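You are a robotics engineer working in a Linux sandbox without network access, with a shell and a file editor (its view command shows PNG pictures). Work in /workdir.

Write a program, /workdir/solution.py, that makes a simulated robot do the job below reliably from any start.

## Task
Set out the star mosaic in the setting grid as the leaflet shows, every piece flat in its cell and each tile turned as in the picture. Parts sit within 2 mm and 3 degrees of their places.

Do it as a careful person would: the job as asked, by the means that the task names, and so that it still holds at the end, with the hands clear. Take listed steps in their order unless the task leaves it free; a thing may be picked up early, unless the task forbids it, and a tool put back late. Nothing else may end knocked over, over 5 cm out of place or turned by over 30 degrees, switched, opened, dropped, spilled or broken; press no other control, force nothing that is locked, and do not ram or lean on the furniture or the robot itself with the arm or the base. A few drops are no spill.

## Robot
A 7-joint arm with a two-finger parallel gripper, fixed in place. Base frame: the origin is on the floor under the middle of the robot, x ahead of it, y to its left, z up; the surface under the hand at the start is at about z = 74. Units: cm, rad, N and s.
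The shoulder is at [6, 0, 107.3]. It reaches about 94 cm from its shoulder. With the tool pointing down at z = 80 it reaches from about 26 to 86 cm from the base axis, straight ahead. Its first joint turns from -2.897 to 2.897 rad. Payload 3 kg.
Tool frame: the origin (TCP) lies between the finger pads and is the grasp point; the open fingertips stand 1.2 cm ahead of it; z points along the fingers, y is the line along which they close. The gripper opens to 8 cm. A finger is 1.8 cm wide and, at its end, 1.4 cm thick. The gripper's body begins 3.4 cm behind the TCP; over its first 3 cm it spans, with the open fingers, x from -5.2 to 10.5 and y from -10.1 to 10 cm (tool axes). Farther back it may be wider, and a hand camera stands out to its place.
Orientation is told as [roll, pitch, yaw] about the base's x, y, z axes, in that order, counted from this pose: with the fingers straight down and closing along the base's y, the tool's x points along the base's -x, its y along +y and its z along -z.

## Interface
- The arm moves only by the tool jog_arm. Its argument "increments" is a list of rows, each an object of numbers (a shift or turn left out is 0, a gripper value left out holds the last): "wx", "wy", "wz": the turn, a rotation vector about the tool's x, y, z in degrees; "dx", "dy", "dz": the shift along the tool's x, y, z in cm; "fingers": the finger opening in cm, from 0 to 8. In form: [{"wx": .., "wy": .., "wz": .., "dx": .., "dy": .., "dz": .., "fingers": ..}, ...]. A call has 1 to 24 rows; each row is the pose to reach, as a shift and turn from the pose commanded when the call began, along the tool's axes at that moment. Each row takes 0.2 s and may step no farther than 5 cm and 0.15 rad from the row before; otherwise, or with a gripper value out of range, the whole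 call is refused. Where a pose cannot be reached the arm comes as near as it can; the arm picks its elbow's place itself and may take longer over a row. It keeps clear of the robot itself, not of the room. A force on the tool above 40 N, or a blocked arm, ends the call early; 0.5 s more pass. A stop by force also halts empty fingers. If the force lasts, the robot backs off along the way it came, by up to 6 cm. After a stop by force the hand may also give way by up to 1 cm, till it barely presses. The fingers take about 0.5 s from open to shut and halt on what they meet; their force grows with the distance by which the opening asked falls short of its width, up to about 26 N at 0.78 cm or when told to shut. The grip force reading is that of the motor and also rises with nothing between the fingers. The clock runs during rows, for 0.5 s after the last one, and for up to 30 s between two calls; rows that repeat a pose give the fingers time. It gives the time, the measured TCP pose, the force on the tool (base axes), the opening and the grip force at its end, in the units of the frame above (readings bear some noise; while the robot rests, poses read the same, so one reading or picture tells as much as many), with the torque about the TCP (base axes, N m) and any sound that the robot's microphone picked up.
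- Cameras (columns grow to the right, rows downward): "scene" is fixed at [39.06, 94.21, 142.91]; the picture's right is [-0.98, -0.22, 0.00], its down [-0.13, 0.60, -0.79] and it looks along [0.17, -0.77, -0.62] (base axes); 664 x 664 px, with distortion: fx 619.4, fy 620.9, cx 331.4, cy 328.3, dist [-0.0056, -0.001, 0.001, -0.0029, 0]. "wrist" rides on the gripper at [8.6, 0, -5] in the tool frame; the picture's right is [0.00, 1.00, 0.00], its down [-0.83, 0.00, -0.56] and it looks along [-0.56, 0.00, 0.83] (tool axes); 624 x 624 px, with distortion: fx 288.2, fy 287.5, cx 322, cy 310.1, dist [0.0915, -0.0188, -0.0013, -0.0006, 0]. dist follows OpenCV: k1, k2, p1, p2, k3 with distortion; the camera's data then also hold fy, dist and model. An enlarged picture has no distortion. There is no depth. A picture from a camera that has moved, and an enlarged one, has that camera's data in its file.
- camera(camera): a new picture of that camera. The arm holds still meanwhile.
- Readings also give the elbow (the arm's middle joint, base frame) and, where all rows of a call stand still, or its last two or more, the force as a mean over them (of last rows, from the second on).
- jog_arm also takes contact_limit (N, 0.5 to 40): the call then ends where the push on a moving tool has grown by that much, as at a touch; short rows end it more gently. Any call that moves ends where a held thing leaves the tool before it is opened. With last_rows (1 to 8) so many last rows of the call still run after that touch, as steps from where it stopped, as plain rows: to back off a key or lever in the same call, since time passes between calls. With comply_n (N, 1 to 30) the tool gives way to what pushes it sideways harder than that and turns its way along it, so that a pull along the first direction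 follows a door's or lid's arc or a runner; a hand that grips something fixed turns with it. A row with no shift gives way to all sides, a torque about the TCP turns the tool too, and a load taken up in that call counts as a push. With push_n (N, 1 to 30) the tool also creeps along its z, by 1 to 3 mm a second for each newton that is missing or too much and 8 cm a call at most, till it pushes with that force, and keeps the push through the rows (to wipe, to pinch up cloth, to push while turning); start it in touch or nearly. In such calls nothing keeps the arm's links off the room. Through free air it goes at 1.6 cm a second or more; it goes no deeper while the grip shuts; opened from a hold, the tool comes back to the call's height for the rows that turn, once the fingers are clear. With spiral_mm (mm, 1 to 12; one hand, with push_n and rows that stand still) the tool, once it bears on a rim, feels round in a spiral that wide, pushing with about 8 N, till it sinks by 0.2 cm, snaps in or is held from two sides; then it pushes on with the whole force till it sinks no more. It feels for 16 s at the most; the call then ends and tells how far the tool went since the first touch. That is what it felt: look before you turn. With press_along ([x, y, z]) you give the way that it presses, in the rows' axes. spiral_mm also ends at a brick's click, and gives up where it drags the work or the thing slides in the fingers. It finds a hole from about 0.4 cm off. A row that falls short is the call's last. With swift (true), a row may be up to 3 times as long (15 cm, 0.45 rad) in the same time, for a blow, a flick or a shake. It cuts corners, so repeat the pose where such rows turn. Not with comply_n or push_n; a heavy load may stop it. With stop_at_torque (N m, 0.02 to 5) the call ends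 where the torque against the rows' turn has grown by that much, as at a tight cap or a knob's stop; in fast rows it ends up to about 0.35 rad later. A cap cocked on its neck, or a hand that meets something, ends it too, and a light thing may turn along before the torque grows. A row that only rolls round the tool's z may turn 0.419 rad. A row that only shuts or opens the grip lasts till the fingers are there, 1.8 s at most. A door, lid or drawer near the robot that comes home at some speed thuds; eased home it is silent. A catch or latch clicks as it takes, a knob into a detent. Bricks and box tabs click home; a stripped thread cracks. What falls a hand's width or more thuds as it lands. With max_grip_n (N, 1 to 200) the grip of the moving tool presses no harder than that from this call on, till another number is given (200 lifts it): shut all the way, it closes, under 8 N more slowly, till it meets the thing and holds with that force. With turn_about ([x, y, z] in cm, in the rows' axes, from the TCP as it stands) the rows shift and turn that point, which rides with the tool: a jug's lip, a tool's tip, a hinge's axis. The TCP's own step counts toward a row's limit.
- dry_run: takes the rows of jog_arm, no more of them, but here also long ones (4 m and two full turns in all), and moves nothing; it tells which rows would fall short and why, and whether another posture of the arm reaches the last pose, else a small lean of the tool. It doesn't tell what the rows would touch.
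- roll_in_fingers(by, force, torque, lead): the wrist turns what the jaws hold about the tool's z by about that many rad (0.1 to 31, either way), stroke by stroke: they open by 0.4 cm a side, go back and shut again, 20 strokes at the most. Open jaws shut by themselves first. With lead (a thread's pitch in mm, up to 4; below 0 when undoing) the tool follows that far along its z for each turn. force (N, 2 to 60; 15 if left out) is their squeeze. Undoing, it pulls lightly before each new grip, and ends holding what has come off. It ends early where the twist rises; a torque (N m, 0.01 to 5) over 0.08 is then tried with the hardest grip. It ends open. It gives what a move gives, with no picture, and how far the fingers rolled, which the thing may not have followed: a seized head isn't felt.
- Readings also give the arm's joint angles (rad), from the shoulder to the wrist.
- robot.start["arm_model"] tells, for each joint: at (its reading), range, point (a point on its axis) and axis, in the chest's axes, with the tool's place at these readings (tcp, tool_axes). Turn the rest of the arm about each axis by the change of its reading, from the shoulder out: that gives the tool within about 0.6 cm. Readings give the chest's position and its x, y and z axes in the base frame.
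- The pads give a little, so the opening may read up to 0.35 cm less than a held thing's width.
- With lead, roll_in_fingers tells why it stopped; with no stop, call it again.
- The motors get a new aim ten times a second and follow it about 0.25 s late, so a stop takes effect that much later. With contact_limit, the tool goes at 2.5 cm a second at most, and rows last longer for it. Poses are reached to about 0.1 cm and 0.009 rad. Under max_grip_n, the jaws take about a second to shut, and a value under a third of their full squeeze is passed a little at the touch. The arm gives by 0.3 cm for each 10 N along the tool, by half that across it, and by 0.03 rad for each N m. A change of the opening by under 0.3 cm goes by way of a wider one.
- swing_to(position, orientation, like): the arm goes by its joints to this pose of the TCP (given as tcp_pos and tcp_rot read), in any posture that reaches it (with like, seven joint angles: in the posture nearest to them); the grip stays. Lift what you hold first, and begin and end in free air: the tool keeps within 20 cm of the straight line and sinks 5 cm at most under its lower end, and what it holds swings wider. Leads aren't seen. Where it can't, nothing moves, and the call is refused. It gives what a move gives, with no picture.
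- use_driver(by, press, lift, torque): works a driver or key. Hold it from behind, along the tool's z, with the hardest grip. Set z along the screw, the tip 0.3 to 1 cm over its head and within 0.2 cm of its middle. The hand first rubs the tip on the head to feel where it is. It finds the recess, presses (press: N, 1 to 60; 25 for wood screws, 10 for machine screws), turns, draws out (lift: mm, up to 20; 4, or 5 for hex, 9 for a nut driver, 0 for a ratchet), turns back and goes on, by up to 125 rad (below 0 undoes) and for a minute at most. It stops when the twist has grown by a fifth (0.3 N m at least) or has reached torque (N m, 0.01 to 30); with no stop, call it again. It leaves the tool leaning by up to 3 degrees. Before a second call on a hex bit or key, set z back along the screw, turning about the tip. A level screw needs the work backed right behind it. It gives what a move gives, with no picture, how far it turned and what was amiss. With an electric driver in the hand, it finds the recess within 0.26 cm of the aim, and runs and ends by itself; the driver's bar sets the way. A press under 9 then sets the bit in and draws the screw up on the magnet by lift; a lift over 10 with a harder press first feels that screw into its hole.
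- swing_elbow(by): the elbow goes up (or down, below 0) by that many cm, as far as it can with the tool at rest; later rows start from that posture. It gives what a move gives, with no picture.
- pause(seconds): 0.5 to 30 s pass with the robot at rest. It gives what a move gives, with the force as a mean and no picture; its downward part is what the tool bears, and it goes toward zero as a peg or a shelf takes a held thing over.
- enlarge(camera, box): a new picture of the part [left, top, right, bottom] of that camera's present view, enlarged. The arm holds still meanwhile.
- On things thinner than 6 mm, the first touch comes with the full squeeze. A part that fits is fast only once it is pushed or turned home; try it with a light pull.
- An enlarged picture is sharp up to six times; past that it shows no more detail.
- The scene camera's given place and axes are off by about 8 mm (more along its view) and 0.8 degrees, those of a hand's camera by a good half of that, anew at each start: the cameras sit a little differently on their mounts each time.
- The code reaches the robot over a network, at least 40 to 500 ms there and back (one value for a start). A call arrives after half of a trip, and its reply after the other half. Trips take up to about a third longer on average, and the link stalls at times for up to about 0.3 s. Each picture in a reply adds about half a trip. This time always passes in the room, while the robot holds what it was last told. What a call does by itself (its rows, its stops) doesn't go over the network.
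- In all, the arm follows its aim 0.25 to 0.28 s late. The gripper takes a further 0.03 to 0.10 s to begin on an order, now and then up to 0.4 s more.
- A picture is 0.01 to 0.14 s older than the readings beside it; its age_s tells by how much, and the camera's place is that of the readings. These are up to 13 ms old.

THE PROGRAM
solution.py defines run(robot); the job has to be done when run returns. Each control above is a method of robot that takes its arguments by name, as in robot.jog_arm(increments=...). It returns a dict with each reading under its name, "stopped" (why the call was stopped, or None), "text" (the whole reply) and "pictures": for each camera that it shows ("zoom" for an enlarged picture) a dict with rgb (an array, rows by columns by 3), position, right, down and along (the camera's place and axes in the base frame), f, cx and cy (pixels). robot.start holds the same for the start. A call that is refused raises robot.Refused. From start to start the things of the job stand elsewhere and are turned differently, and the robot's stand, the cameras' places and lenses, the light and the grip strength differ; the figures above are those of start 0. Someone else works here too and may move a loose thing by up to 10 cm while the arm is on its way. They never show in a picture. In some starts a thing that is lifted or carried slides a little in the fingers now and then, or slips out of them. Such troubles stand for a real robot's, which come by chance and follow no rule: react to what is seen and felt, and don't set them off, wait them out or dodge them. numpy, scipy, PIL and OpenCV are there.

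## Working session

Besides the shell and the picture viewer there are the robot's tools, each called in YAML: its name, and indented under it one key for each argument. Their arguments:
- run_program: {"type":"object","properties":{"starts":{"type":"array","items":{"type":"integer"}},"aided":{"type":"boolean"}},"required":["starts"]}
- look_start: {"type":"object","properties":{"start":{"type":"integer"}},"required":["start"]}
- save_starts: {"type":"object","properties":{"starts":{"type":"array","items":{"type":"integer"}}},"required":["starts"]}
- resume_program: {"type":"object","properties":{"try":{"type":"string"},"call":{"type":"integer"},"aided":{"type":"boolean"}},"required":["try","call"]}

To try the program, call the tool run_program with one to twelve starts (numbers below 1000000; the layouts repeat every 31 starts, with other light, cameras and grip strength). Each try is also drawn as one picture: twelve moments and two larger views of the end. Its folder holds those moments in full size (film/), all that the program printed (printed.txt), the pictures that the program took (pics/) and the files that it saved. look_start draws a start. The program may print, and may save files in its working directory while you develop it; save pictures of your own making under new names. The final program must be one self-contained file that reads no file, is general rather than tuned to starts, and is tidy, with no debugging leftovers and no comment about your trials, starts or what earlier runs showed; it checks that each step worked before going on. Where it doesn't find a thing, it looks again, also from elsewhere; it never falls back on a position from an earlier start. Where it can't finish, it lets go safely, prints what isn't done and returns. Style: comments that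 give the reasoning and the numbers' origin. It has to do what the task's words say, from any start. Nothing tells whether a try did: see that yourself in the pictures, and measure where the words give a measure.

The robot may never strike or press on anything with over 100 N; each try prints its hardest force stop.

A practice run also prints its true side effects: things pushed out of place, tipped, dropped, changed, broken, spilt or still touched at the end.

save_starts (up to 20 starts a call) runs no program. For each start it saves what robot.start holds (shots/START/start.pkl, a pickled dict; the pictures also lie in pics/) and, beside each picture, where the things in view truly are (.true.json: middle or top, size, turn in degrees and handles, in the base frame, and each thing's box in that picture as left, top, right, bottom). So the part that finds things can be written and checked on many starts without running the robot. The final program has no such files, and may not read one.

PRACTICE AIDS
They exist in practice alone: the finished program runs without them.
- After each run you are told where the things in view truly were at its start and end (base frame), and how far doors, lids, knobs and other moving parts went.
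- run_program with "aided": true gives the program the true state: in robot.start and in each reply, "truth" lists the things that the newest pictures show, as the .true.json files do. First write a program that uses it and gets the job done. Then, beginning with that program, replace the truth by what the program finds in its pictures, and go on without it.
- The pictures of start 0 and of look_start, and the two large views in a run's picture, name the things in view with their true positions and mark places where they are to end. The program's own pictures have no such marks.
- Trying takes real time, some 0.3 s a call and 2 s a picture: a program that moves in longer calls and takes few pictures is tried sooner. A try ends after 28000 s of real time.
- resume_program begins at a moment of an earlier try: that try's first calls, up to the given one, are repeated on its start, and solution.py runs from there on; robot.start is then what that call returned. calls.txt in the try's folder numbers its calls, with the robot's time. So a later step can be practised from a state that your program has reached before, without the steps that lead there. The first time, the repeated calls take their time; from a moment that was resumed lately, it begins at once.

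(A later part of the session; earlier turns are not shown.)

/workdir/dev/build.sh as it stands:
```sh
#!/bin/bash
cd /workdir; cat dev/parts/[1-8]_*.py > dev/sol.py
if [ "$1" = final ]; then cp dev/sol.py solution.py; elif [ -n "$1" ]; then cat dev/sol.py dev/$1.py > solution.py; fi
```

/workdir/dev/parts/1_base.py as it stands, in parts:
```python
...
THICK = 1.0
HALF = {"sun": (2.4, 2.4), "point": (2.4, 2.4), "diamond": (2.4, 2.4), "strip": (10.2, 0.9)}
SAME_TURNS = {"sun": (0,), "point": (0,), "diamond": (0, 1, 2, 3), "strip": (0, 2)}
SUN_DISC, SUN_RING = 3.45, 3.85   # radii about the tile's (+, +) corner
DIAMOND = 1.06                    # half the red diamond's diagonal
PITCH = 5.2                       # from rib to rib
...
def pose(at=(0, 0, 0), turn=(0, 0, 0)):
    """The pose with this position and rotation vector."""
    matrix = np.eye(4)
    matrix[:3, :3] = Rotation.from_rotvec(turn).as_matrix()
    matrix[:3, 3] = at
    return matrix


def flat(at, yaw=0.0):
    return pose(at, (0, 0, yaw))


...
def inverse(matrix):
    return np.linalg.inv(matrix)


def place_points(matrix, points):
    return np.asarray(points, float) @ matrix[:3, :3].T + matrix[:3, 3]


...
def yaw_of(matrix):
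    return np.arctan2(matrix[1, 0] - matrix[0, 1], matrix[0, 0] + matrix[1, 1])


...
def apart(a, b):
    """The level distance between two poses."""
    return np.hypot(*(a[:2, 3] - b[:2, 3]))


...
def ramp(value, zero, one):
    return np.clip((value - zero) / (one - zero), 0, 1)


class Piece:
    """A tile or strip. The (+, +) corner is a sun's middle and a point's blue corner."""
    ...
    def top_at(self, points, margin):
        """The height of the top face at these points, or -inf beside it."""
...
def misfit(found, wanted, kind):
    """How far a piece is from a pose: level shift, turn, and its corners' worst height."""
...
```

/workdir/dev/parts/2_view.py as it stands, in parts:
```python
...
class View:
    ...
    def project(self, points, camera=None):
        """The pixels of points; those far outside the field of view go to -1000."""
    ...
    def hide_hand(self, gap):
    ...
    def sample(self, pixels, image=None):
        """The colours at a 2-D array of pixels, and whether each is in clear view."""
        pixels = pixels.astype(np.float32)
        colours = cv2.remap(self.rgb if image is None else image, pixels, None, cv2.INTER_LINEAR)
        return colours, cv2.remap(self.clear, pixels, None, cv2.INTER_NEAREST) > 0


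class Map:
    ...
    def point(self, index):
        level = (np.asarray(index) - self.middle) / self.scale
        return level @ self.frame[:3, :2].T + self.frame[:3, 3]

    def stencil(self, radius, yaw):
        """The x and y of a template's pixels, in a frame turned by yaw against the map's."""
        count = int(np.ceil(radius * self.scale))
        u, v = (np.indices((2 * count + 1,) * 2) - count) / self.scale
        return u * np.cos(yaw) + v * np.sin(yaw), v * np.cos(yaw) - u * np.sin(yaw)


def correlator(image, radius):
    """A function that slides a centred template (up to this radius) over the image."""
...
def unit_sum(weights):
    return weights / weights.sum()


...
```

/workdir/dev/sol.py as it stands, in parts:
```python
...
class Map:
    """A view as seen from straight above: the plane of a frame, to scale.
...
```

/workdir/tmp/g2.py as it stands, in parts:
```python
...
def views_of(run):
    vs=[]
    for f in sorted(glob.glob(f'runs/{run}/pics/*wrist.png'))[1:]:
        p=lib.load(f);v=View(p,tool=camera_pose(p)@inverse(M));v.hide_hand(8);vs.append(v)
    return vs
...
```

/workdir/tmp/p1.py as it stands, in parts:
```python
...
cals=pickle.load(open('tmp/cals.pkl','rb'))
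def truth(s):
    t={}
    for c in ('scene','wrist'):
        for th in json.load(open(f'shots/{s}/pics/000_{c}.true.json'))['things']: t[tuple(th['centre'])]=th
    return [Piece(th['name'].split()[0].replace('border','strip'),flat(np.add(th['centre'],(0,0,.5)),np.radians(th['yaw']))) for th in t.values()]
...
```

View /workdir/tmp/a.png

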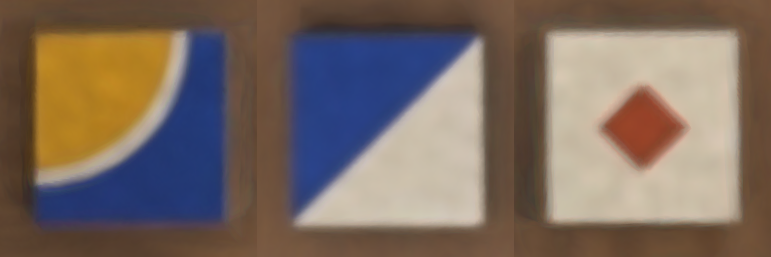

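```bash
cd /workdir; sed -i 's/SUN_DISC, SUN_RING = 3.45, 3.85 /SUN_DISC, SUN_RING = 3.47, 3.87 /; s/DIAMOND = 1.06 /DIAMOND = 1.07 /' dev/parts/1_base.py
cat > dev/parts/3_pieces.py <<'E'
# ---------------------------------------------------------------- the pieces

# Colours as they come out once the picture is balanced on the grid's grey.
GREY = 130.0
BLUE, ORANGE, CREAM, RED = np.array([(40, 62, 125), (181, 130, 35), (205, 192, 172), (154, 69, 43)])
ANY = np.zeros(3)

# How freely a fit may shift and turn a piece, along and about the piece's own axes.
LYING = np.array([1, 1, 1e-4, 1e-5, 1e-5, 0.3])
FREE = np.array([1, 1, 1, 0.2, 0.2, 0.3])


def colour_classes(top):
    """How much each pixel of a map looks like each glaze, from 0 to 1.

    Balanced, warm is 0.3 on wood, 0 on the grid, 0.1 on cream, 0.7 on orange and -0.5 on
    blue; red is 0.15 on wood and 0.37 on red. Cream is 2.2 times as light as wood, the
    grid 1.4 times and a strip 0.4 times. The limits leave room for shadow and glare.
    """
    wood = top.seen & (abs(top.warm - 0.3) < 0.08) & (top.red < 0.2)
    grey = top.seen & (abs(top.warm) < 0.04)
    levels = np.r_[top.light[wood], top.light[grey] / 1.4]
    light = top.light / (np.median(levels) if len(levels) else GREY / 1.4)
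    neutral = ramp(top.warm, 0.22, 0.15) * ramp(top.warm, -0.2, -0.1)
    tinted = np.maximum(ramp(top.warm, 0.015, 0.055), ramp(light, 1.7, 2.0))
    classes = {"blue": ramp(top.warm, -0.06, -0.22),
               "orange": ramp(top.warm, 0.38, 0.5) * ramp(top.red, 0.3, 0.25) * ramp(light, 0.5, 0.8),
               "red": ramp(top.red, 0.18, 0.26),
               "cream": neutral * tinted * ramp(light, 0.9, 1.25),
               "black": neutral * (0.45 + 0.55 * ramp(light, 0.95, 0.65))}
    return {name: share * top.seen for name, share in classes.items()}


def pattern(kind, x, y):
    """Where a piece shows which glaze, and a band just round it."""
    a, b = HALF[kind]
    out = np.maximum(abs(x) - a, abs(y) - b)
    face = ramp(out, 0.0, -0.25)
    if kind == "sun":
        radius = np.hypot(x - a, y - b)
        parts = {"orange": radius < SUN_DISC - 0.1, "blue": radius > SUN_RING + 0.1}
    elif kind == "point":
        parts = {"blue": x + y > 0.15, "cream": x + y < -0.15}
    elif kind == "diamond":
        parts = {"red": abs(x) + abs(y) < DIAMOND - 0.15, "cream": abs(x) + abs(y) > DIAMOND + 0.2}
    else:
        parts = {"black": True}
    # A strip's side is as black as its top, so the band keeps farther off.
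    near = 0.6 if kind == "strip" else 0.15
    band = (out > near) & (out < near + 0.6)
    return {name: face * part for name, part in parts.items()}, band


def spot_pieces(view, frame, half, kinds=tuple(HALF)):
    """Pieces whose top lies near a frame's plane, by their patterns; good to about 0.3 cm."""
    top = Map(view, frame, half, 4.0)
    radius = int(13 * top.scale)
    shares = {name: correlator(share, radius) for name, share in colour_classes(top).items()}
    found = []
    for kind in kinds:
        period = 2 * np.pi / len(SAME_TURNS[kind])
        step = np.radians(2.5 if kind == "strip" else 7.5)
        best, best_yaw = np.zeros(top.seen.shape), np.zeros(top.seen.shape)
        for yaw in np.arange(0, period, step):
            parts, band = pattern(kind, *top.stencil(np.hypot(*HALF[kind]) + 1.6, yaw))
            score = 1.0
            for name, part in parts.items():
                weight = 0.9 if kind == "strip" else 0.35
                score = score * np.clip(shares[name](unit_sum(part) - weight * unit_sum(band)), 0, 1)
            score = score ** (1 / len(parts))
            best_yaw[score > best] = yaw
            best = np.maximum(best, score)
        peaks = (best == ndimage.maximum_filter(best, 9)) & (best > 0.4)
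        found += [Piece(kind, flat(top.point(index), yaw_of(frame) + best_yaw[tuple(index)]),
                        best[tuple(index)]) for index in np.argwhere(peaks)]
    return distinct(found)


def overlap(a, b):
    """Whether two finds claim the same room."""
    return any(np.isfinite(one.top_at(other.pose[:3, 3], 0.6)) for one, other in ((a, b), (b, a)))


def distinct(pieces):
    """The pieces, best first, without those that overlap a better one."""
    kept = []
    for piece in sorted(pieces, key=lambda piece: -piece.score):
        if not any(overlap(piece, other) for other in kept):
            kept.append(piece)
    return kept


def edges(kind, eye, feet):
    """Points on the edges that an eye sees, all in the piece's frame.

    Returns the points, their tangents, the change of colour towards the tangent's left
    (zero where any will do) and the number of the edge each lies on. With feet, the lower
    edges of the sides that face the eye count too.
    """
    a, b = HALF[kind]
    lines = []

    def line(start, end, z, change):
        start, end = np.r_[start, z], np.r_[end, z]
        length = np.linalg.norm(end - start)
        count = int(np.clip(length / 0.25, 8, 36))
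        share = np.linspace(0.22 / length, 1 - 0.22 / length, count)[:, None]
        lines.append((start + share * (end - start), np.tile((end - start) / length, (count, 1)), change))

    corners = np.array([(a, b), (-a, b), (-a, -b), (a, -b)])
    for start, end in zip(corners, np.roll(corners, -1, 0)):
        middle = (start + end) / 2
        faces_eye = (eye[:2] - middle) @ middle > 0
        if not (faces_eye and feet and kind == "strip"):
            line(start, end, 0, ANY)
        if faces_eye and feet:
            line(start, end, -THICK, ANY)
    if kind == "point":
        line((-a, b), (a, -b), 0, BLUE - CREAM)
    elif kind == "diamond":
        tips = DIAMOND * np.array([(1, 0), (0, 1), (-1, 0), (0, -1)])
        for start, end in zip(tips, np.roll(tips, -1, 0)):
            line(start, end, 0, RED - CREAM)
    elif kind == "sun":
        angle = np.linspace(np.pi + 0.1, 1.5 * np.pi - 0.1, 18)
        ray = np.c_[np.cos(angle), np.sin(angle), 0 * angle]
        for radius, change in ((SUN_DISC, ORANGE - CREAM), (SUN_RING, CREAM - BLUE)):
            lines.append(((a, b, 0) + radius * ray, np.cross((0, 0, 1), ray), change))
    counts = [len(points) for points, _, _ in lines]
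    return (np.vstack([points for points, _, _ in lines]), np.vstack([way for _, way, _ in lines]),
            np.repeat([change for _, _, change in lines], counts, 0),
            np.repeat(np.arange(len(lines)), counts))


Trace = namedtuple("Trace", "view points normals pixels strength scale line")


def trace_edges(view, kind, where, window, feet):
    """Where the picture shows a piece's edges, searched within window cm across each."""
    points, tangents, changes, line = edges(kind, (inverse(where) @ view.camera)[:3, 3], feet)
    world = place_points(where, points)
    pixels = view.project(world)
    along = view.project(place_points(where, points + 0.08 * tangents)) - pixels
    # Pictures run clockwise, so the tangent's left on the top face is (dy, -dx) there.
    normals = along[:, ::-1] * (1, -1) / (np.linalg.norm(along, axis=1, keepdims=True) + 1e-9)
    scale = view.focal[0] / np.linalg.norm(world - view.camera[:3, 3], axis=1)
    reach = np.maximum(window * scale, 2.0)
    step = max(0.5, reach.max() / 24)
    count = int(np.ceil((reach.max() + 3) / step))
    offsets = np.arange(-count, count + 1) * step
    across = pixels[:, None] + offsets[:, None] * normals[:, None]
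    samples = [view.sample(across + shift * along[:, None]) for shift in (-1.5, -0.5, 0.5, 1.5)]
    colours = np.mean([colour for colour, _ in samples], 0)
    seen = np.all([clear for _, clear in samples], 0)
    blur = max(1.0, 0.012 * np.median(scale), step)
    slope = ndimage.gaussian_filter1d(colours, blur / step, 1, order=1) * 2.5 * blur / step
    slope /= ndimage.gaussian_filter1d(colours.mean(-1), 2 * blur / step, 1)[..., None] + 30
    size = np.linalg.norm(changes, axis=1)
    strength = np.where(size[:, None] > 0, np.einsum("ijk,ik->ij", slope, changes / (size[:, None] + 1e-9)),
                        np.linalg.norm(slope, axis=-1))
    strength *= ndimage.minimum_filter1d(seen, 2 * int(2 / step + 0.5) + 1, 1)
    peak = np.zeros(strength.shape, bool)
    peak[:, 1:-1] = (strength[:, 1:-1] > strength[:, :-2]) & (strength[:, 1:-1] >= strength[:, 2:])
    closeness = np.clip(1 - 0.7 * (offsets / reach[:, None]) ** 2, 0, 1) * (abs(offsets) <= reach[:, None])
    merit = np.sqrt(np.maximum(strength, 0)) * closeness * peak
    at = np.clip(merit.argmax(1), 1, 2 * count - 1)
    rows = np.arange(len(at))
    before, here, after = (strength[rows, at + shift] for shift in (-1, 0, 1))
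    between = np.clip(0.5 * (before - after) / np.minimum(before - 2 * here + after, -1e-9), -0.5, 0.5)
    pixels = pixels + (offsets[at] + between * step)[:, None] * normals
    keep = np.all(seen | (abs(offsets) > 3), 1)
    return Trace(view, points[keep], normals[keep], pixels[keep],
                 (here * (merit[rows, at] > 0))[keep], scale[keep], line[keep])


def fit_piece(views, kind, start, spread, windows=(0.4, 0.25, 0.15, 0.1), feet=False):
    """Fits a piece's edges to the pictures. Its score is the share of them that were met."""
    def errors(where):
        return np.concatenate([np.sum((t.view.project(place_points(where, t.points)) - t.pixels)
                                      * t.normals, 1) for t in traces])

    def moved(x):
        return start @ pose(x[:3], x[3:])

    x = np.zeros(6)
    for window in windows:
        traces = [trace_edges(view, kind, moved(x), window, feet) for view in views]
        strength, scale = (np.concatenate([getattr(t, name) for t in traces]) for name in ("strength", "scale"))
        if len(strength) < 30:
            return Piece(kind, start, 0.0)
        # Steps under 6 % of the brightness are grain. An edge is met within 0.03 cm or 0.7 px.
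        trust = ramp(strength, 0.06, 0.25)
        noise = np.maximum(0.03 * scale, 0.7)
        for _ in range(3):
            error = errors(moved(x))
            slopes = np.stack([(errors(moved(x + 1e-4 * unit)) - error) / 1e-4 for unit in np.eye(6)], 1)
            weight = trust / noise ** 2 / (1 + (error / np.maximum(noise, 0.3 * window * scale)) ** 2) ** 2
            normal = slopes.T @ (weight[:, None] * slopes) + np.diag(spread ** -2.0)
            x -= np.linalg.solve(normal, slopes.T @ (weight * error) + x / spread ** 2)
    met = ramp(strength, 0.05, 0.1) * ramp(abs(errors(moved(x))) / noise, 2.0, 1.0)
    # Each edge counts alike, or a strip's short ends would have no say.
    line = np.concatenate([t.line + 20 * n for n, t in enumerate(traces)])
    shares = [met[line == n].mean() for n in np.unique(line) if np.sum(line == n) >= 4]
    return Piece(kind, moved(x), np.mean(shares))


def pattern_match(view, piece):
    """How well a piece's face shows the glazes of its kind, from 0 to 1."""
    top = Map(view, piece.pose, np.add(HALF[piece.kind], 3), 6.0)
    classes = colour_classes(top)
    x, y, _ = np.moveaxis(place_points(inverse(piece.pose), top.points), -1, 0)
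    parts, _ = pattern(piece.kind, x, y)
    return min(np.sum(classes[name] * part) / max(np.sum(top.seen * part), 0.3 * part.sum())
               for name, part in parts.items())


E
dev/build.sh; cat > tmp/p2.py <<'E'
import sys,json;sys.path.insert(0,'tmp')
from p1 import *
for s in (1,7,13,17):
    m,g,white=cals[f'007_start{s}']
    tr=truth(s)
    for v in views_of(f'007_start{s}')[:2]:
        v.camera=v.stated@m;v.rgb*=130/white;v.clear[2:-2,2:-2]=1;v.hide_hand(8)
        t=time.time()
        ps=spot_pieces(v,flat((62,v.camera[1,3],75)),(27,36))
        t1=time.time()-t;o=[]
        for p in ps:
            q=fit_piece([v],p.kind,p.pose,LYING,feet=p.kind=='strip')
            n=min(tr,key=lambda a:apart(a.pose,q.pose))
            e=misfit(q.pose,n.pose@flat((0,0,0),np.pi),p.kind)
            o.append('%s %.2f/%.2f/%.2f %s'%(p.kind[:3],p.score,q.score,pattern_match(v,q),'%.2f,%.1f'%(e[0],np.degrees(e[1])) if e[0]<2 and n.kind==p.kind else '@%s'%q.pose[:2,3].round()))
        print(s,'%.1f %.1f'%(t1,time.time()-t),len(ps),' | '.join(o))
E
python3 tmp/p2.py
```

```text
1 0.9 1.5 13 poi 0.99/0.97/0.97 0.16,0.2 | str 0.99/0.86/0.99 0.17,0.2 | sun 0.98/0.99/1.00 0.08,0.6 | poi 0.97/0.98/0.99 @[72. 40.] | poi 0.97/0.97/0.98 0.10,0.6 | dia 0.96/1.00/1.00 0.17,0.1 | sun 0.94/1.00/0.95 0.08,0.5 | dia 0.93/1.00/0.96 @[72. 29.] | str 0.90/0.88/0.92 0.15,0.1 | str 0.88/0.19/0.91 @[79. 75.] | dia 0.86/1.00/0.93 0.10,0.5 | str 0.59/0.60/0.46 @[68.  5.] | str 0.44/0.31/0.54 @[75. 49.]
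1 0.8 1.2 15 poi 0.99/0.99/1.00 0.11,0.0 | str 0.99/0.87/0.98 0.09,0.4 | str 0.98/0.80/0.97 @[ 80. -33.] | poi 0.98/0.99/0.99 0.10,0.3 | sun 0.97/1.00/0.98 0.06,0.0 | dia 0.95/1.00/0.98 0.10,0.0 | poi 0.94/0.98/0.98 @[ 77. -19.] | poi 0.91/0.96/0.90 0.17,0.7 | poi 0.90/0.66/0.86 0.19,0.2 | str 0.53/0.05/0.45 @[ 66. -55.] | str 0.45/0.60/0.61 @[65. -3.] | poi 0.43/0.23/0.44 @[69. -8.] | str 0.42/0.18/0.45 @[ 79. -55.] | str 0.42/0.40/0.44 @[88. -0.] | str 0.41/0.48/0.59 @[71. 15.]
7 0.6 1.0 12 poi 0.99/0.96/0.93 @[73. 38.] | sun 0.99/1.00/0.99 0.05,0.0 | poi 0.96/0.97/0.97 0.03,0.4 | str 0.96/0.91/0.95 0.04,0.2 | poi 0.96/0.97/0.97 0.04,0.3 | dia 0.95/1.00/0.96 0.06,0.3 | dia 0.93/1.00/0.90 0.06,0.3 | dia 0.91/1.00/0.92 @[74. 28.] | str 0.90/0.98/0.90 0.02,0.8 | sun 0.89/0.92/0.82 0.09,0.7 | str 0.87/0.20/0.92 @[69. 76.] | str 0.79/0.29/0.82 @[80. 76.]
7 0.6 1.0 14 poi 0.97/0.97/0.97 0.06,0.2 | poi 0.96/0.99/0.97 0.08,0.2 | sun 0.96/1.00/0.98 0.05,0.2 | str 0.96/0.66/0.98 0.11,0.0 | poi 0.96/0.94/0.97 @[ 74. -17.] | str 0.95/0.93/0.95 @[ 76. -34.] | poi 0.94/0.98/0.93 0.02,0.6 | dia 0.93/1.00/0.94 0.04,0.6 | poi 0.51/0.96/0.25 0.05,0.1 | poi 0.47/0.49/0.24 @[85. -7.] | str 0.46/0.11/0.43 @[ 65. -55.] | str 0.44/0.20/0.45 @[ 79. -55.] | sun 0.41/0.20/0.40 @[ 62. -11.] | poi 0.41/0.31/0.35 @[69. -9.]
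13 0.6 1.0 11 poi 1.00/0.98/0.99 0.10,0.4 | dia 1.00/1.00/1.00 0.05,0.3 | poi 0.99/0.98/0.98 @[73. 40.] | poi 0.97/0.98/0.99 0.10,0.1 | dia 0.96/1.00/1.00 @[72. 32.] | sun 0.96/1.00/0.93 0.09,0.0 | sun 0.94/1.00/0.94 0.17,0.4 | str 0.92/0.37/0.92 @[79. 76.] | dia 0.92/1.00/0.98 0.16,0.4 | str 0.91/0.98/0.89 0.09,0.3 | str 0.70/0.70/0.73 0.10,0.8
13 0.7 1.2 12 dia 1.00/1.00/1.00 0.13,0.5 | str 0.99/0.90/0.98 0.10,0.2 | poi 0.98/0.98/0.99 0.13,0.5 | str 0.98/0.93/0.94 @[ 59. -34.] | sun 0.98/1.00/0.99 0.12,0.2 | poi 0.97/0.97/0.95 0.14,0.0 | poi 0.97/0.96/0.99 @[ 78. -19.] | poi 0.97/0.97/1.00 0.03,0.4 | poi 0.97/0.97/0.98 0.07,0.1 | sun 0.96/0.99/0.98 0.08,0.9 | str 0.44/0.25/0.45 @[ 79. -55.] | str 0.43/0.05/0.45 @[ 68. -55.]
17 0.7 1.1 13 sun 1.00/0.90/0.99 0.12,0.0 | dia 0.99/1.00/1.00 0.13,0.3 | poi 0.97/0.98/0.98 @[71. 38.] | poi 0.97/0.75/0.95 0.24,0.7 | str 0.96/0.51/0.97 0.27,0.0 | poi 0.95/0.96/0.94 0.15,0.5 | sun 0.93/0.99/0.93 0.15,0.0 | dia 0.92/0.97/0.95 @[72. 30.] | dia 0.86/0.99/0.87 0.22,0.9 | str 0.84/0.68/0.89 0.20,0.3 | str 0.82/0.17/0.85 @[78. 75.] | str 0.56/0.63/0.47 @[68.  5.] | str 0.41/0.14/0.46 @[56. 14.]
17 0.6 1.0 15 poi 0.98/0.98/0.99 0.12,0.6 | poi 0.97/0.93/0.99 0.06,0.3 | poi 0.97/0.89/0.96 0.16,0.2 | sun 0.97/0.98/0.97 0.17,0.4 | str 0.97/0.71/0.95 @[ 79. -35.] | str 0.96/0.71/0.97 0.08,0.6 | sun 0.95/0.95/0.95 0.15,0.1 | dia 0.94/0.99/0.95 0.15,1.0 | poi 0.94/0.87/0.96 @[ 77. -19.] | poi 0.94/0.91/0.88 0.21,0.3 | str 0.71/0.11/0.55 @[ 66. -54.] | poi 0.46/0.30/0.38 @[ 70. -10.] | str 0.42/0.56/0.59 @[65. -3.] | str 0.42/0.37/0.46 @[ 78. -55.] | str 0.40/0.49/0.58 @[71. 15.]
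```

```bash
cd /workdir; ls; ls dev dev/parts tmp runs; cat dev/build.sh; cat dev/parts/1_base.py
```

```text
dev
pics
runs
shots
solution.py
start0
tmp
dev:
build.sh
lib.py
parts
sol.py
xhead.py

dev/parts:
1_base.py
2_view.py
3_pieces.py

runs:
002_start1
003_start4
004_start4
005_start4
006_start4
007_start1
007_start13
007_start17
007_start7

tmp:
a.png
all.png
b.png
c1.py
c2.py
c3.py
c4.py
cals.pkl
g1.py
g2.py
g3.py
m0.png
m1.png
mont.py
p1.py
p2.py
tr.py
#!/bin/bash
cd /workdir; cat dev/parts/[1-8]_*.py > dev/sol.py
if [ "$1" = final ]; then cp dev/sol.py solution.py; elif [ -n "$1" ]; then cat dev/sol.py dev/$1.py > solution.py; fi
"""Sets out the star mosaic in the setting grid, step by step as the leaflet shows.

The hand camera is first calibrated on the grid's four screws and the grid's height is
felt. Each piece is then looked at from close by, pinched by its top few millimetres (so
that the fingertips stay above the pieces already set), measured in the hand, lowered into
its cell, let go and checked in a picture. Pieces beyond the upright hand's reach are first
fetched with a leaning hand. Units are cm, rad and N; poses are 4 x 4 matrices.
"""
import itertools
from collections import namedtuple

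import cv2
import numpy as np
from scipy import fft, ndimage
from scipy.optimize import least_squares
from scipy.spatial.transform import Rotation

# The pieces and the grid, measured in enlarged pictures and by touch. A piece's frame
# lies in the middle of its top face, the grid's frame in the middle of its cells' floor.
THICK = 1.0
HALF = {"sun": (2.4, 2.4), "point": (2.4, 2.4), "diamond": (2.4, 2.4), "strip": (10.2, 0.9)}
SAME_TURNS = {"sun": (0,), "point": (0,), "diamond": (0, 1, 2, 3), "strip": (0, 2)}
SUN_DISC, SUN_RING = 3.47, 3.87   # radii about the tile's (+, +) corner
DIAMOND = 1.07                    # half the red diamond's diagonal
PITCH = 5.2                       # from rib to rib
RIM = 11.5                        # from the grid's middle to its screws and strip channels
GRID_HALF = 13.1
PLATE = 0.8                       # the cells' floor above the table
RIB = 0.5                         # wedge-shaped, so a cell catches a piece 0.17 off
SCREW = 0.58                      # the screw heads above the cells' floor

# The leaflet: an A3 card that leans back by 30 degrees on a stand.
CARD_HEIGHT, CARD_DEPTH, CARD_LEAN = 26.5, 18.0, np.radians(30)

# The hand, from the robot's description (tool axes).
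TIP = 1.2                         # fingertips ahead of the TCP
FINGER_WIDE, FINGER_THICK = 1.8, 1.4
HAND_BOXES = (((-5.2, 5.2), (-10.1, 10.1), (-10.0, -3.4)),    # body
              ((5.2, 10.5), (-3.0, 3.0), (-8.0, -3.4)))       # camera
DOWN = np.diag([-1.0, 1.0, -1.0, 1.0])                        # the tool at zero angles


class Trouble(Exception):
    """Something that keeps the job from going on."""


# ---------------------------------------------------------------- geometry

def pose(at=(0, 0, 0), turn=(0, 0, 0)):
    """The pose with this position and rotation vector."""
    matrix = np.eye(4)
    matrix[:3, :3] = Rotation.from_rotvec(turn).as_matrix()
    matrix[:3, 3] = at
    return matrix


def flat(at, yaw=0.0):
    return pose(at, (0, 0, yaw))


def raised(matrix, height):
    return pose((0, 0, height)) @ matrix


def inverse(matrix):
    return np.linalg.inv(matrix)


def place_points(matrix, points):
    return np.asarray(points, float) @ matrix[:3, :3].T + matrix[:3, 3]


def turn_of(matrix):
    return Rotation.from_matrix(matrix[:3, :3]).as_rotvec()


def yaw_of(matrix):
    return np.arctan2(matrix[1, 0] - matrix[0, 1], matrix[0, 0] + matrix[1, 1])


def tilt_of(matrix):
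    return np.arccos(min(1.0, abs(matrix[2, 2])))


def wrap(angle):
    return (angle + np.pi) % (2 * np.pi) - np.pi


def apart(a, b):
    """The level distance between two poses."""
    return np.hypot(*(a[:2, 3] - b[:2, 3]))


def mean_pose(poses):
    offsets = [inverse(poses[0]) @ other for other in poses]
    return poses[0] @ pose(np.mean([o[:3, 3] for o in offsets], 0),
                           np.mean([turn_of(o) for o in offsets], 0))


def box_points(spans, step=np.inf):
    """Points that fill a box, no farther apart than step (its corners by default)."""
    axes = [np.linspace(a, b, max(2, int(np.ceil((b - a) / step)) + 1)) for a, b in spans]
    return np.stack(np.meshgrid(*axes, indexing="ij"), -1).reshape(-1, 3)


def ramp(value, zero, one):
    return np.clip((value - zero) / (one - zero), 0, 1)


class Piece:
    """A tile or strip. The (+, +) corner is a sun's middle and a point's blue corner."""

    def __init__(self, kind, where, score=0.0):
        self.kind, self.pose, self.score = kind, where, score
        self.failures = 0

    def points(self, step=np.inf):
        a, b = HALF[self.kind]
        return place_points(self.pose, box_points(((-a, a), (-b, b), (-THICK, 0)), step))

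    def top_at(self, points, margin):
        """The height of the top face at these points, or -inf beside it."""
        normal, middle = self.pose[:3, 2], self.pose[:3, 3]
        level = points[..., :2] - middle[:2]
        rise = -(level @ normal[:2]) / normal[2]
        local = level @ self.pose[:2, :2] + rise[..., None] * self.pose[2, :2]
        over = np.all(np.abs(local) < np.add(HALF[self.kind], margin), -1)
        return np.where(over, middle[2] + rise, -np.inf)


Slot = namedtuple("Slot", "name kind pose")


def mosaic(grid):
    """The places of the pieces, in the order of the leaflet's steps.

    Each step is one piece, repeated in quarter turns about the middle. The suns meet in
    the middle; each point has its blue corner at a corner of the block of suns.
    """
    inner, outer = PITCH / 2, 1.5 * PITCH
    steps = ((2, "sun", inner, inner, 2), (3, "point", outer, inner, 1),
             (4, "point", outer, -inner, 2), (5, "diamond", outer, outer, 0),
             (6, "strip", RIM, 0, 1))
    return [Slot(f"step {step}, {kind} {n + 1}", kind,
                 grid @ flat((0, 0, 0), n * np.pi / 2) @ flat((x, y, THICK), turn * np.pi / 2))
            for step, kind, x, y, turn in steps for n in range(4)]


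def misfit(found, wanted, kind):
    """How far a piece is from a pose: level shift, turn, and its corners' worst height."""
    offset = inverse(wanted) @ found
    turn = min(abs(wrap(yaw_of(offset) - n * np.pi / 2)) for n in SAME_TURNS[kind])
    rise = abs(offset[2, 3]) + np.abs(offset[2, :2]) @ HALF[kind]
    return np.hypot(*offset[:2, 3]), turn, rise
```

```bash
cd /workdir; cat dev/parts/2_view.py
```

```text
# ---------------------------------------------------------------- pictures

def camera_pose(picture):
    axes = np.array([picture[name] for name in ("right", "down", "along")], float).T
    return pose(picture["position"], Rotation.from_matrix(axes).as_rotvec())


class View:
    """A picture, the pose it was taken from, and which of its pixels show the table."""

    def __init__(self, picture, stated=None, tool=None):
        self.rgb = picture["rgb"].astype(np.float32)
        self.stated = camera_pose(picture) if stated is None else stated
        self.camera, self.tool = self.stated, tool
        self.focal = np.array([picture["f"], picture.get("fy", picture["f"])], float)
        self.centre = np.array([picture["cx"], picture["cy"]], float)
        self.dist = picture.get("dist", np.zeros(5))
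        self.clear = np.zeros(self.rgb.shape[:2], np.uint8)
        self.clear[2:-2, 2:-2] = 1

    def project(self, points, camera=None):
        """The pixels of points; those far outside the field of view go to -1000."""
        local = place_points(inverse(self.camera if camera is None else camera), points)
        depth = np.maximum(local[..., 2], 1e-3)
        x, y = local[..., 0] / depth, local[..., 1] / depth
        r2 = x * x + y * y
        k1, k2, p1, p2, k3 = self.dist
        radial = 1 + r2 * (k1 + r2 * (k2 + r2 * k3))
        bent = np.stack([x * radial + 2 * p1 * x * y + p2 * (r2 + 2 * x * x),
                         y * radial + p1 * (r2 + 2 * y * y) + 2 * p2 * x * y], -1)
        return np.where(r2[..., None] < 3.5, bent * self.focal + self.centre, -1000.0)

    def hide(self, points):
        """Marks the pixels that the convex hull of these points covers."""
        pixels = self.project(points)
        pixels = pixels[pixels[:, 0] != -1000.0]
        if len(pixels) > 2:
            cv2.fillConvexPoly(self.clear, cv2.convexHull(np.int32(pixels)), 0)

    def hide_hand(self, gap):
        for side in (-1, 1):
            pad = ((-1.0, 1.0), (gap / 2 + 0.03, gap / 2 + 1.55), (-1.0, TIP + 0.1))
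            root = ((-1.3, 1.3), (gap / 2 + 0.2, gap / 2 + 3.0), (-3.6, -2.2))
            neck = ((-1.1, 1.1), (gap / 2 + 0.1, gap / 2 + 1.8), (-1.0, -0.6))
            for boxes in ((pad,), (neck, root)):
                corners = np.vstack([box_points(box) for box in boxes]) * (1, side, 1)
                self.hide(place_points(self.tool, corners))
        self.hide(place_points(self.tool, box_points(((-3, 2.2), (-10, 10), (-7, -3.3)), 1.0)))

    def sample(self, pixels, image=None):
        """The colours at a 2-D array of pixels, and whether each is in clear view."""
        pixels = pixels.astype(np.float32)
        colours = cv2.remap(self.rgb if image is None else image, pixels, None, cv2.INTER_LINEAR)
        return colours, cv2.remap(self.clear, pixels, None, cv2.INTER_NEAREST) > 0


class Map:
    """A view as seen from straight above: the plane of a frame, to scale.

    Rows run along the frame's x and columns along its y.
    """

    def __init__(self, view, frame, half, scale):
        self.frame, self.scale = frame, scale
        self.middle = np.round(np.multiply(half, scale) * np.ones(2)).astype(int)
        index = np.stack(np.indices(2 * self.middle + 1), -1)
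        self.points = self.point(index)
        # Smoothing first keeps fine grain from folding into the coarser map.
        distance = np.linalg.norm(view.camera[:3, 3] - frame[:3, 3])
        blur = 0.35 * view.focal[0] / distance / scale
        image = cv2.GaussianBlur(view.rgb, (0, 0), blur) if blur > 0.5 else view.rgb
        self.rgb, self.seen = view.sample(view.project(self.points), image)
        self.light = self.rgb.mean(-1) + 2
        red, green, blue = np.moveaxis(self.rgb + 2, -1, 0)
        self.warm, self.red = (red - blue) / (red + blue), (red - green) / (red + green)

    def point(self, index):
        level = (np.asarray(index) - self.middle) / self.scale
        return level @ self.frame[:3, :2].T + self.frame[:3, 3]

    def stencil(self, radius, yaw):
        """The x and y of a template's pixels, in a frame turned by yaw against the map's."""
        count = int(np.ceil(radius * self.scale))
        u, v = (np.indices((2 * count + 1,) * 2) - count) / self.scale
        return u * np.cos(yaw) + v * np.sin(yaw), v * np.cos(yaw) - u * np.sin(yaw)


def correlator(image, radius):
    """A function that slides a centred template (up to this radius) over the image."""
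    shape = [fft.next_fast_len(size + 2 * radius + 1, True) for size in image.shape]
    spectrum = fft.rfft2(image.astype(np.float32), shape)

    def correlate(template):
        start = template.shape[0] // 2
        product = spectrum * fft.rfft2(template[::-1, ::-1].astype(np.float32), shape)
        whole = fft.irfft2(product, shape)
        return whole[start:start + image.shape[0], start:start + image.shape[1]]
    return correlate


def unit_sum(weights):
    return weights / weights.sum()


# ---------------------------------------------------------------- the grid and the leaflet

def find_grid(view, frame, half, yaws):
    """The likeliest pose of the empty grid in a frame's plane, and its score (0 to 1).

    It is told by its colour (a grey square on wood) and by its dark lines together.
    """
    top = Map(view, frame, half, 4.0)
    shade = np.log(top.light)
    lines = cv2.morphologyEx(shade, cv2.MORPH_BLACKHAT, np.ones((5, 5), np.uint8))
    inside = ndimage.binary_erosion(top.seen, iterations=2)
    radius = 23.0
    lines_at = correlator(ramp(lines, 0.02, 0.2) * inside, int(radius * top.scale))
    # Under any colour cast the wood is warmer than the grid by about 0.35.
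    grey = (0.2 - np.clip(top.warm, -0.15, 0.5)) / 0.35
    grey_at = correlator(grey * top.seen, int(radius * top.scale))
    best = (-1.0, frame)
    for yaw in yaws:
        x, y = top.stencil(radius, yaw)
        out = np.maximum(abs(x), abs(y))
        off_rib = np.minimum(*(abs((v + PITCH / 2) % PITCH - PITCH / 2) for v in (x, y)))
        field = out < 2 * PITCH + 0.5
        ribs = unit_sum(field * ramp(off_rib, 0.45, 0.1)) - unit_sum(field * (off_rib > 0.8))
        square = unit_sum(out < GRID_HALF) - unit_sum(abs(out - GRID_HALF - 1.5) < 1.2)
        score = np.sqrt(np.clip(lines_at(ribs), 0, 1) * np.clip(grey_at(square), 0, 1))
        index = np.unravel_index(score.argmax(), score.shape)
        if score[index] > best[0]:
            best = (score[index], flat(top.point(index), yaw_of(frame) + yaw))
    return best


def screw_points(grid):
    return place_points(grid, [(x, y, SCREW) for x in (-RIM, RIM) for y in (-RIM, RIM)])


def find_screw(view, point, radius):
    """The pixel of the dark socket in a screw's head near this point, or None."""
    top = Map(view, flat(point), radius + 0.7, 50.0)
    if not top.seen.all():
        return None
    shade, blob = np.log(top.light), 0
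    for size in (0.13 * top.scale, 0.2 * top.scale):
        xx, yy, xy = (ndimage.gaussian_filter(shade, size, order) * size ** 2
                      for order in ((2, 0), (0, 2), (1, 1)))
        blob = blob + np.maximum(xx * yy - xy ** 2, 0) * (xx > 0)
    blob[np.linalg.norm(top.points - point, axis=-1) > radius] = 0
    index = np.unravel_index(blob.argmax(), blob.shape)
    if blob[index] < 3e-4:
        return None
    return view.project(top.point(ndimage.center_of_mass(np.maximum(blob - 0.8 * blob[index], 0))))


def calibrate(views, sights, grid, floor=None):
    """The hand camera's true place on its mount and the grid's pose, from sights of the screws.

    A sight is (view number, screw number, pixel). Upright views cannot tell the camera's
    height on the hand from the grid's height: a felt floor settles that. Also returns
    each sight's error in pixels.
    """
    def unpack(x):
        return pose(x[:3], x[3:6]), grid @ flat(x[6:9], x[9])

    def pixel_errors(x):
        mount, found = unpack(x)
        screws = screw_points(found)
        cameras = [view.stated @ pose(own[:3], own[3:]) @ mount
                   for view, own in zip(views, x[10:].reshape(-1, 6))]
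        return np.array([views[v].project(screws[s], cameras[v]) - pixel for v, s, pixel in sights])

    # Spreads: the stated error of the mount, and the noise of each reading of the pose.
    mount_spread = np.repeat((0.6, 0.012), 3)
    reading_spread = np.tile(np.repeat((0.025, 0.0008), 3), len(views))

    def residuals(x):
        height = 0.0 if floor is None else (grid[2, 3] + x[8] - floor) / 0.005
        return np.r_[pixel_errors(x).ravel() / 0.2, x[:6] / mount_spread,
                     x[10:] / reading_spread, height]

    x = np.zeros(10 + 6 * len(views))
    for loss in ("soft_l1", "cauchy"):
        x = least_squares(residuals, x, loss=loss, f_scale=2.0, x_scale="jac", max_nfev=60).x
    return (*unpack(x), np.linalg.norm(pixel_errors(x), axis=1))


def find_card(view, table):
    """The middle of the leaflet's foot (x pointing behind it) and half its width, or None.

    table is the grid's frame at the table's height; the card stands beyond the grid.
    """
    top = Map(view, table @ pose((GRID_HALF + 9, 0, 0)), (8.5, 36), 6.0)
    white = top.seen & (abs(top.warm) < 0.16) & (top.light > 1.15 * np.median(top.light[:8]))
    # Tiles are narrower than 8 cm, so only the card's blank lower margin holds such a line.
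    white = cv2.morphologyEx(white.astype(np.uint8), cv2.MORPH_OPEN,
                             np.ones((2, int(8 * top.scale) | 1), np.uint8))
    columns = np.flatnonzero(white.any(0))
    if len(columns) < 30 * top.scale:
        return None
    rows = white[:, columns].argmax(0).astype(float)
    middle = abs(columns - np.median(columns)) < 15 * top.scale
    line = least_squares(lambda k: k[0] * columns[middle] + k[1] - rows[middle],
                         (0.0, np.median(rows)), loss="cauchy").x
    foot = columns[abs(np.polyval(line, columns) - rows) < 0.7 * top.scale]
    ends = top.point([(np.polyval(line, c), c) for c in (foot.min(), foot.max())])
    along = ends[1] - ends[0]
    if not 36 < np.linalg.norm(along) < 50:
        return None
    return flat(ends.mean(0), np.arctan2(-along[0], along[1])), np.linalg.norm(along) / 2
```

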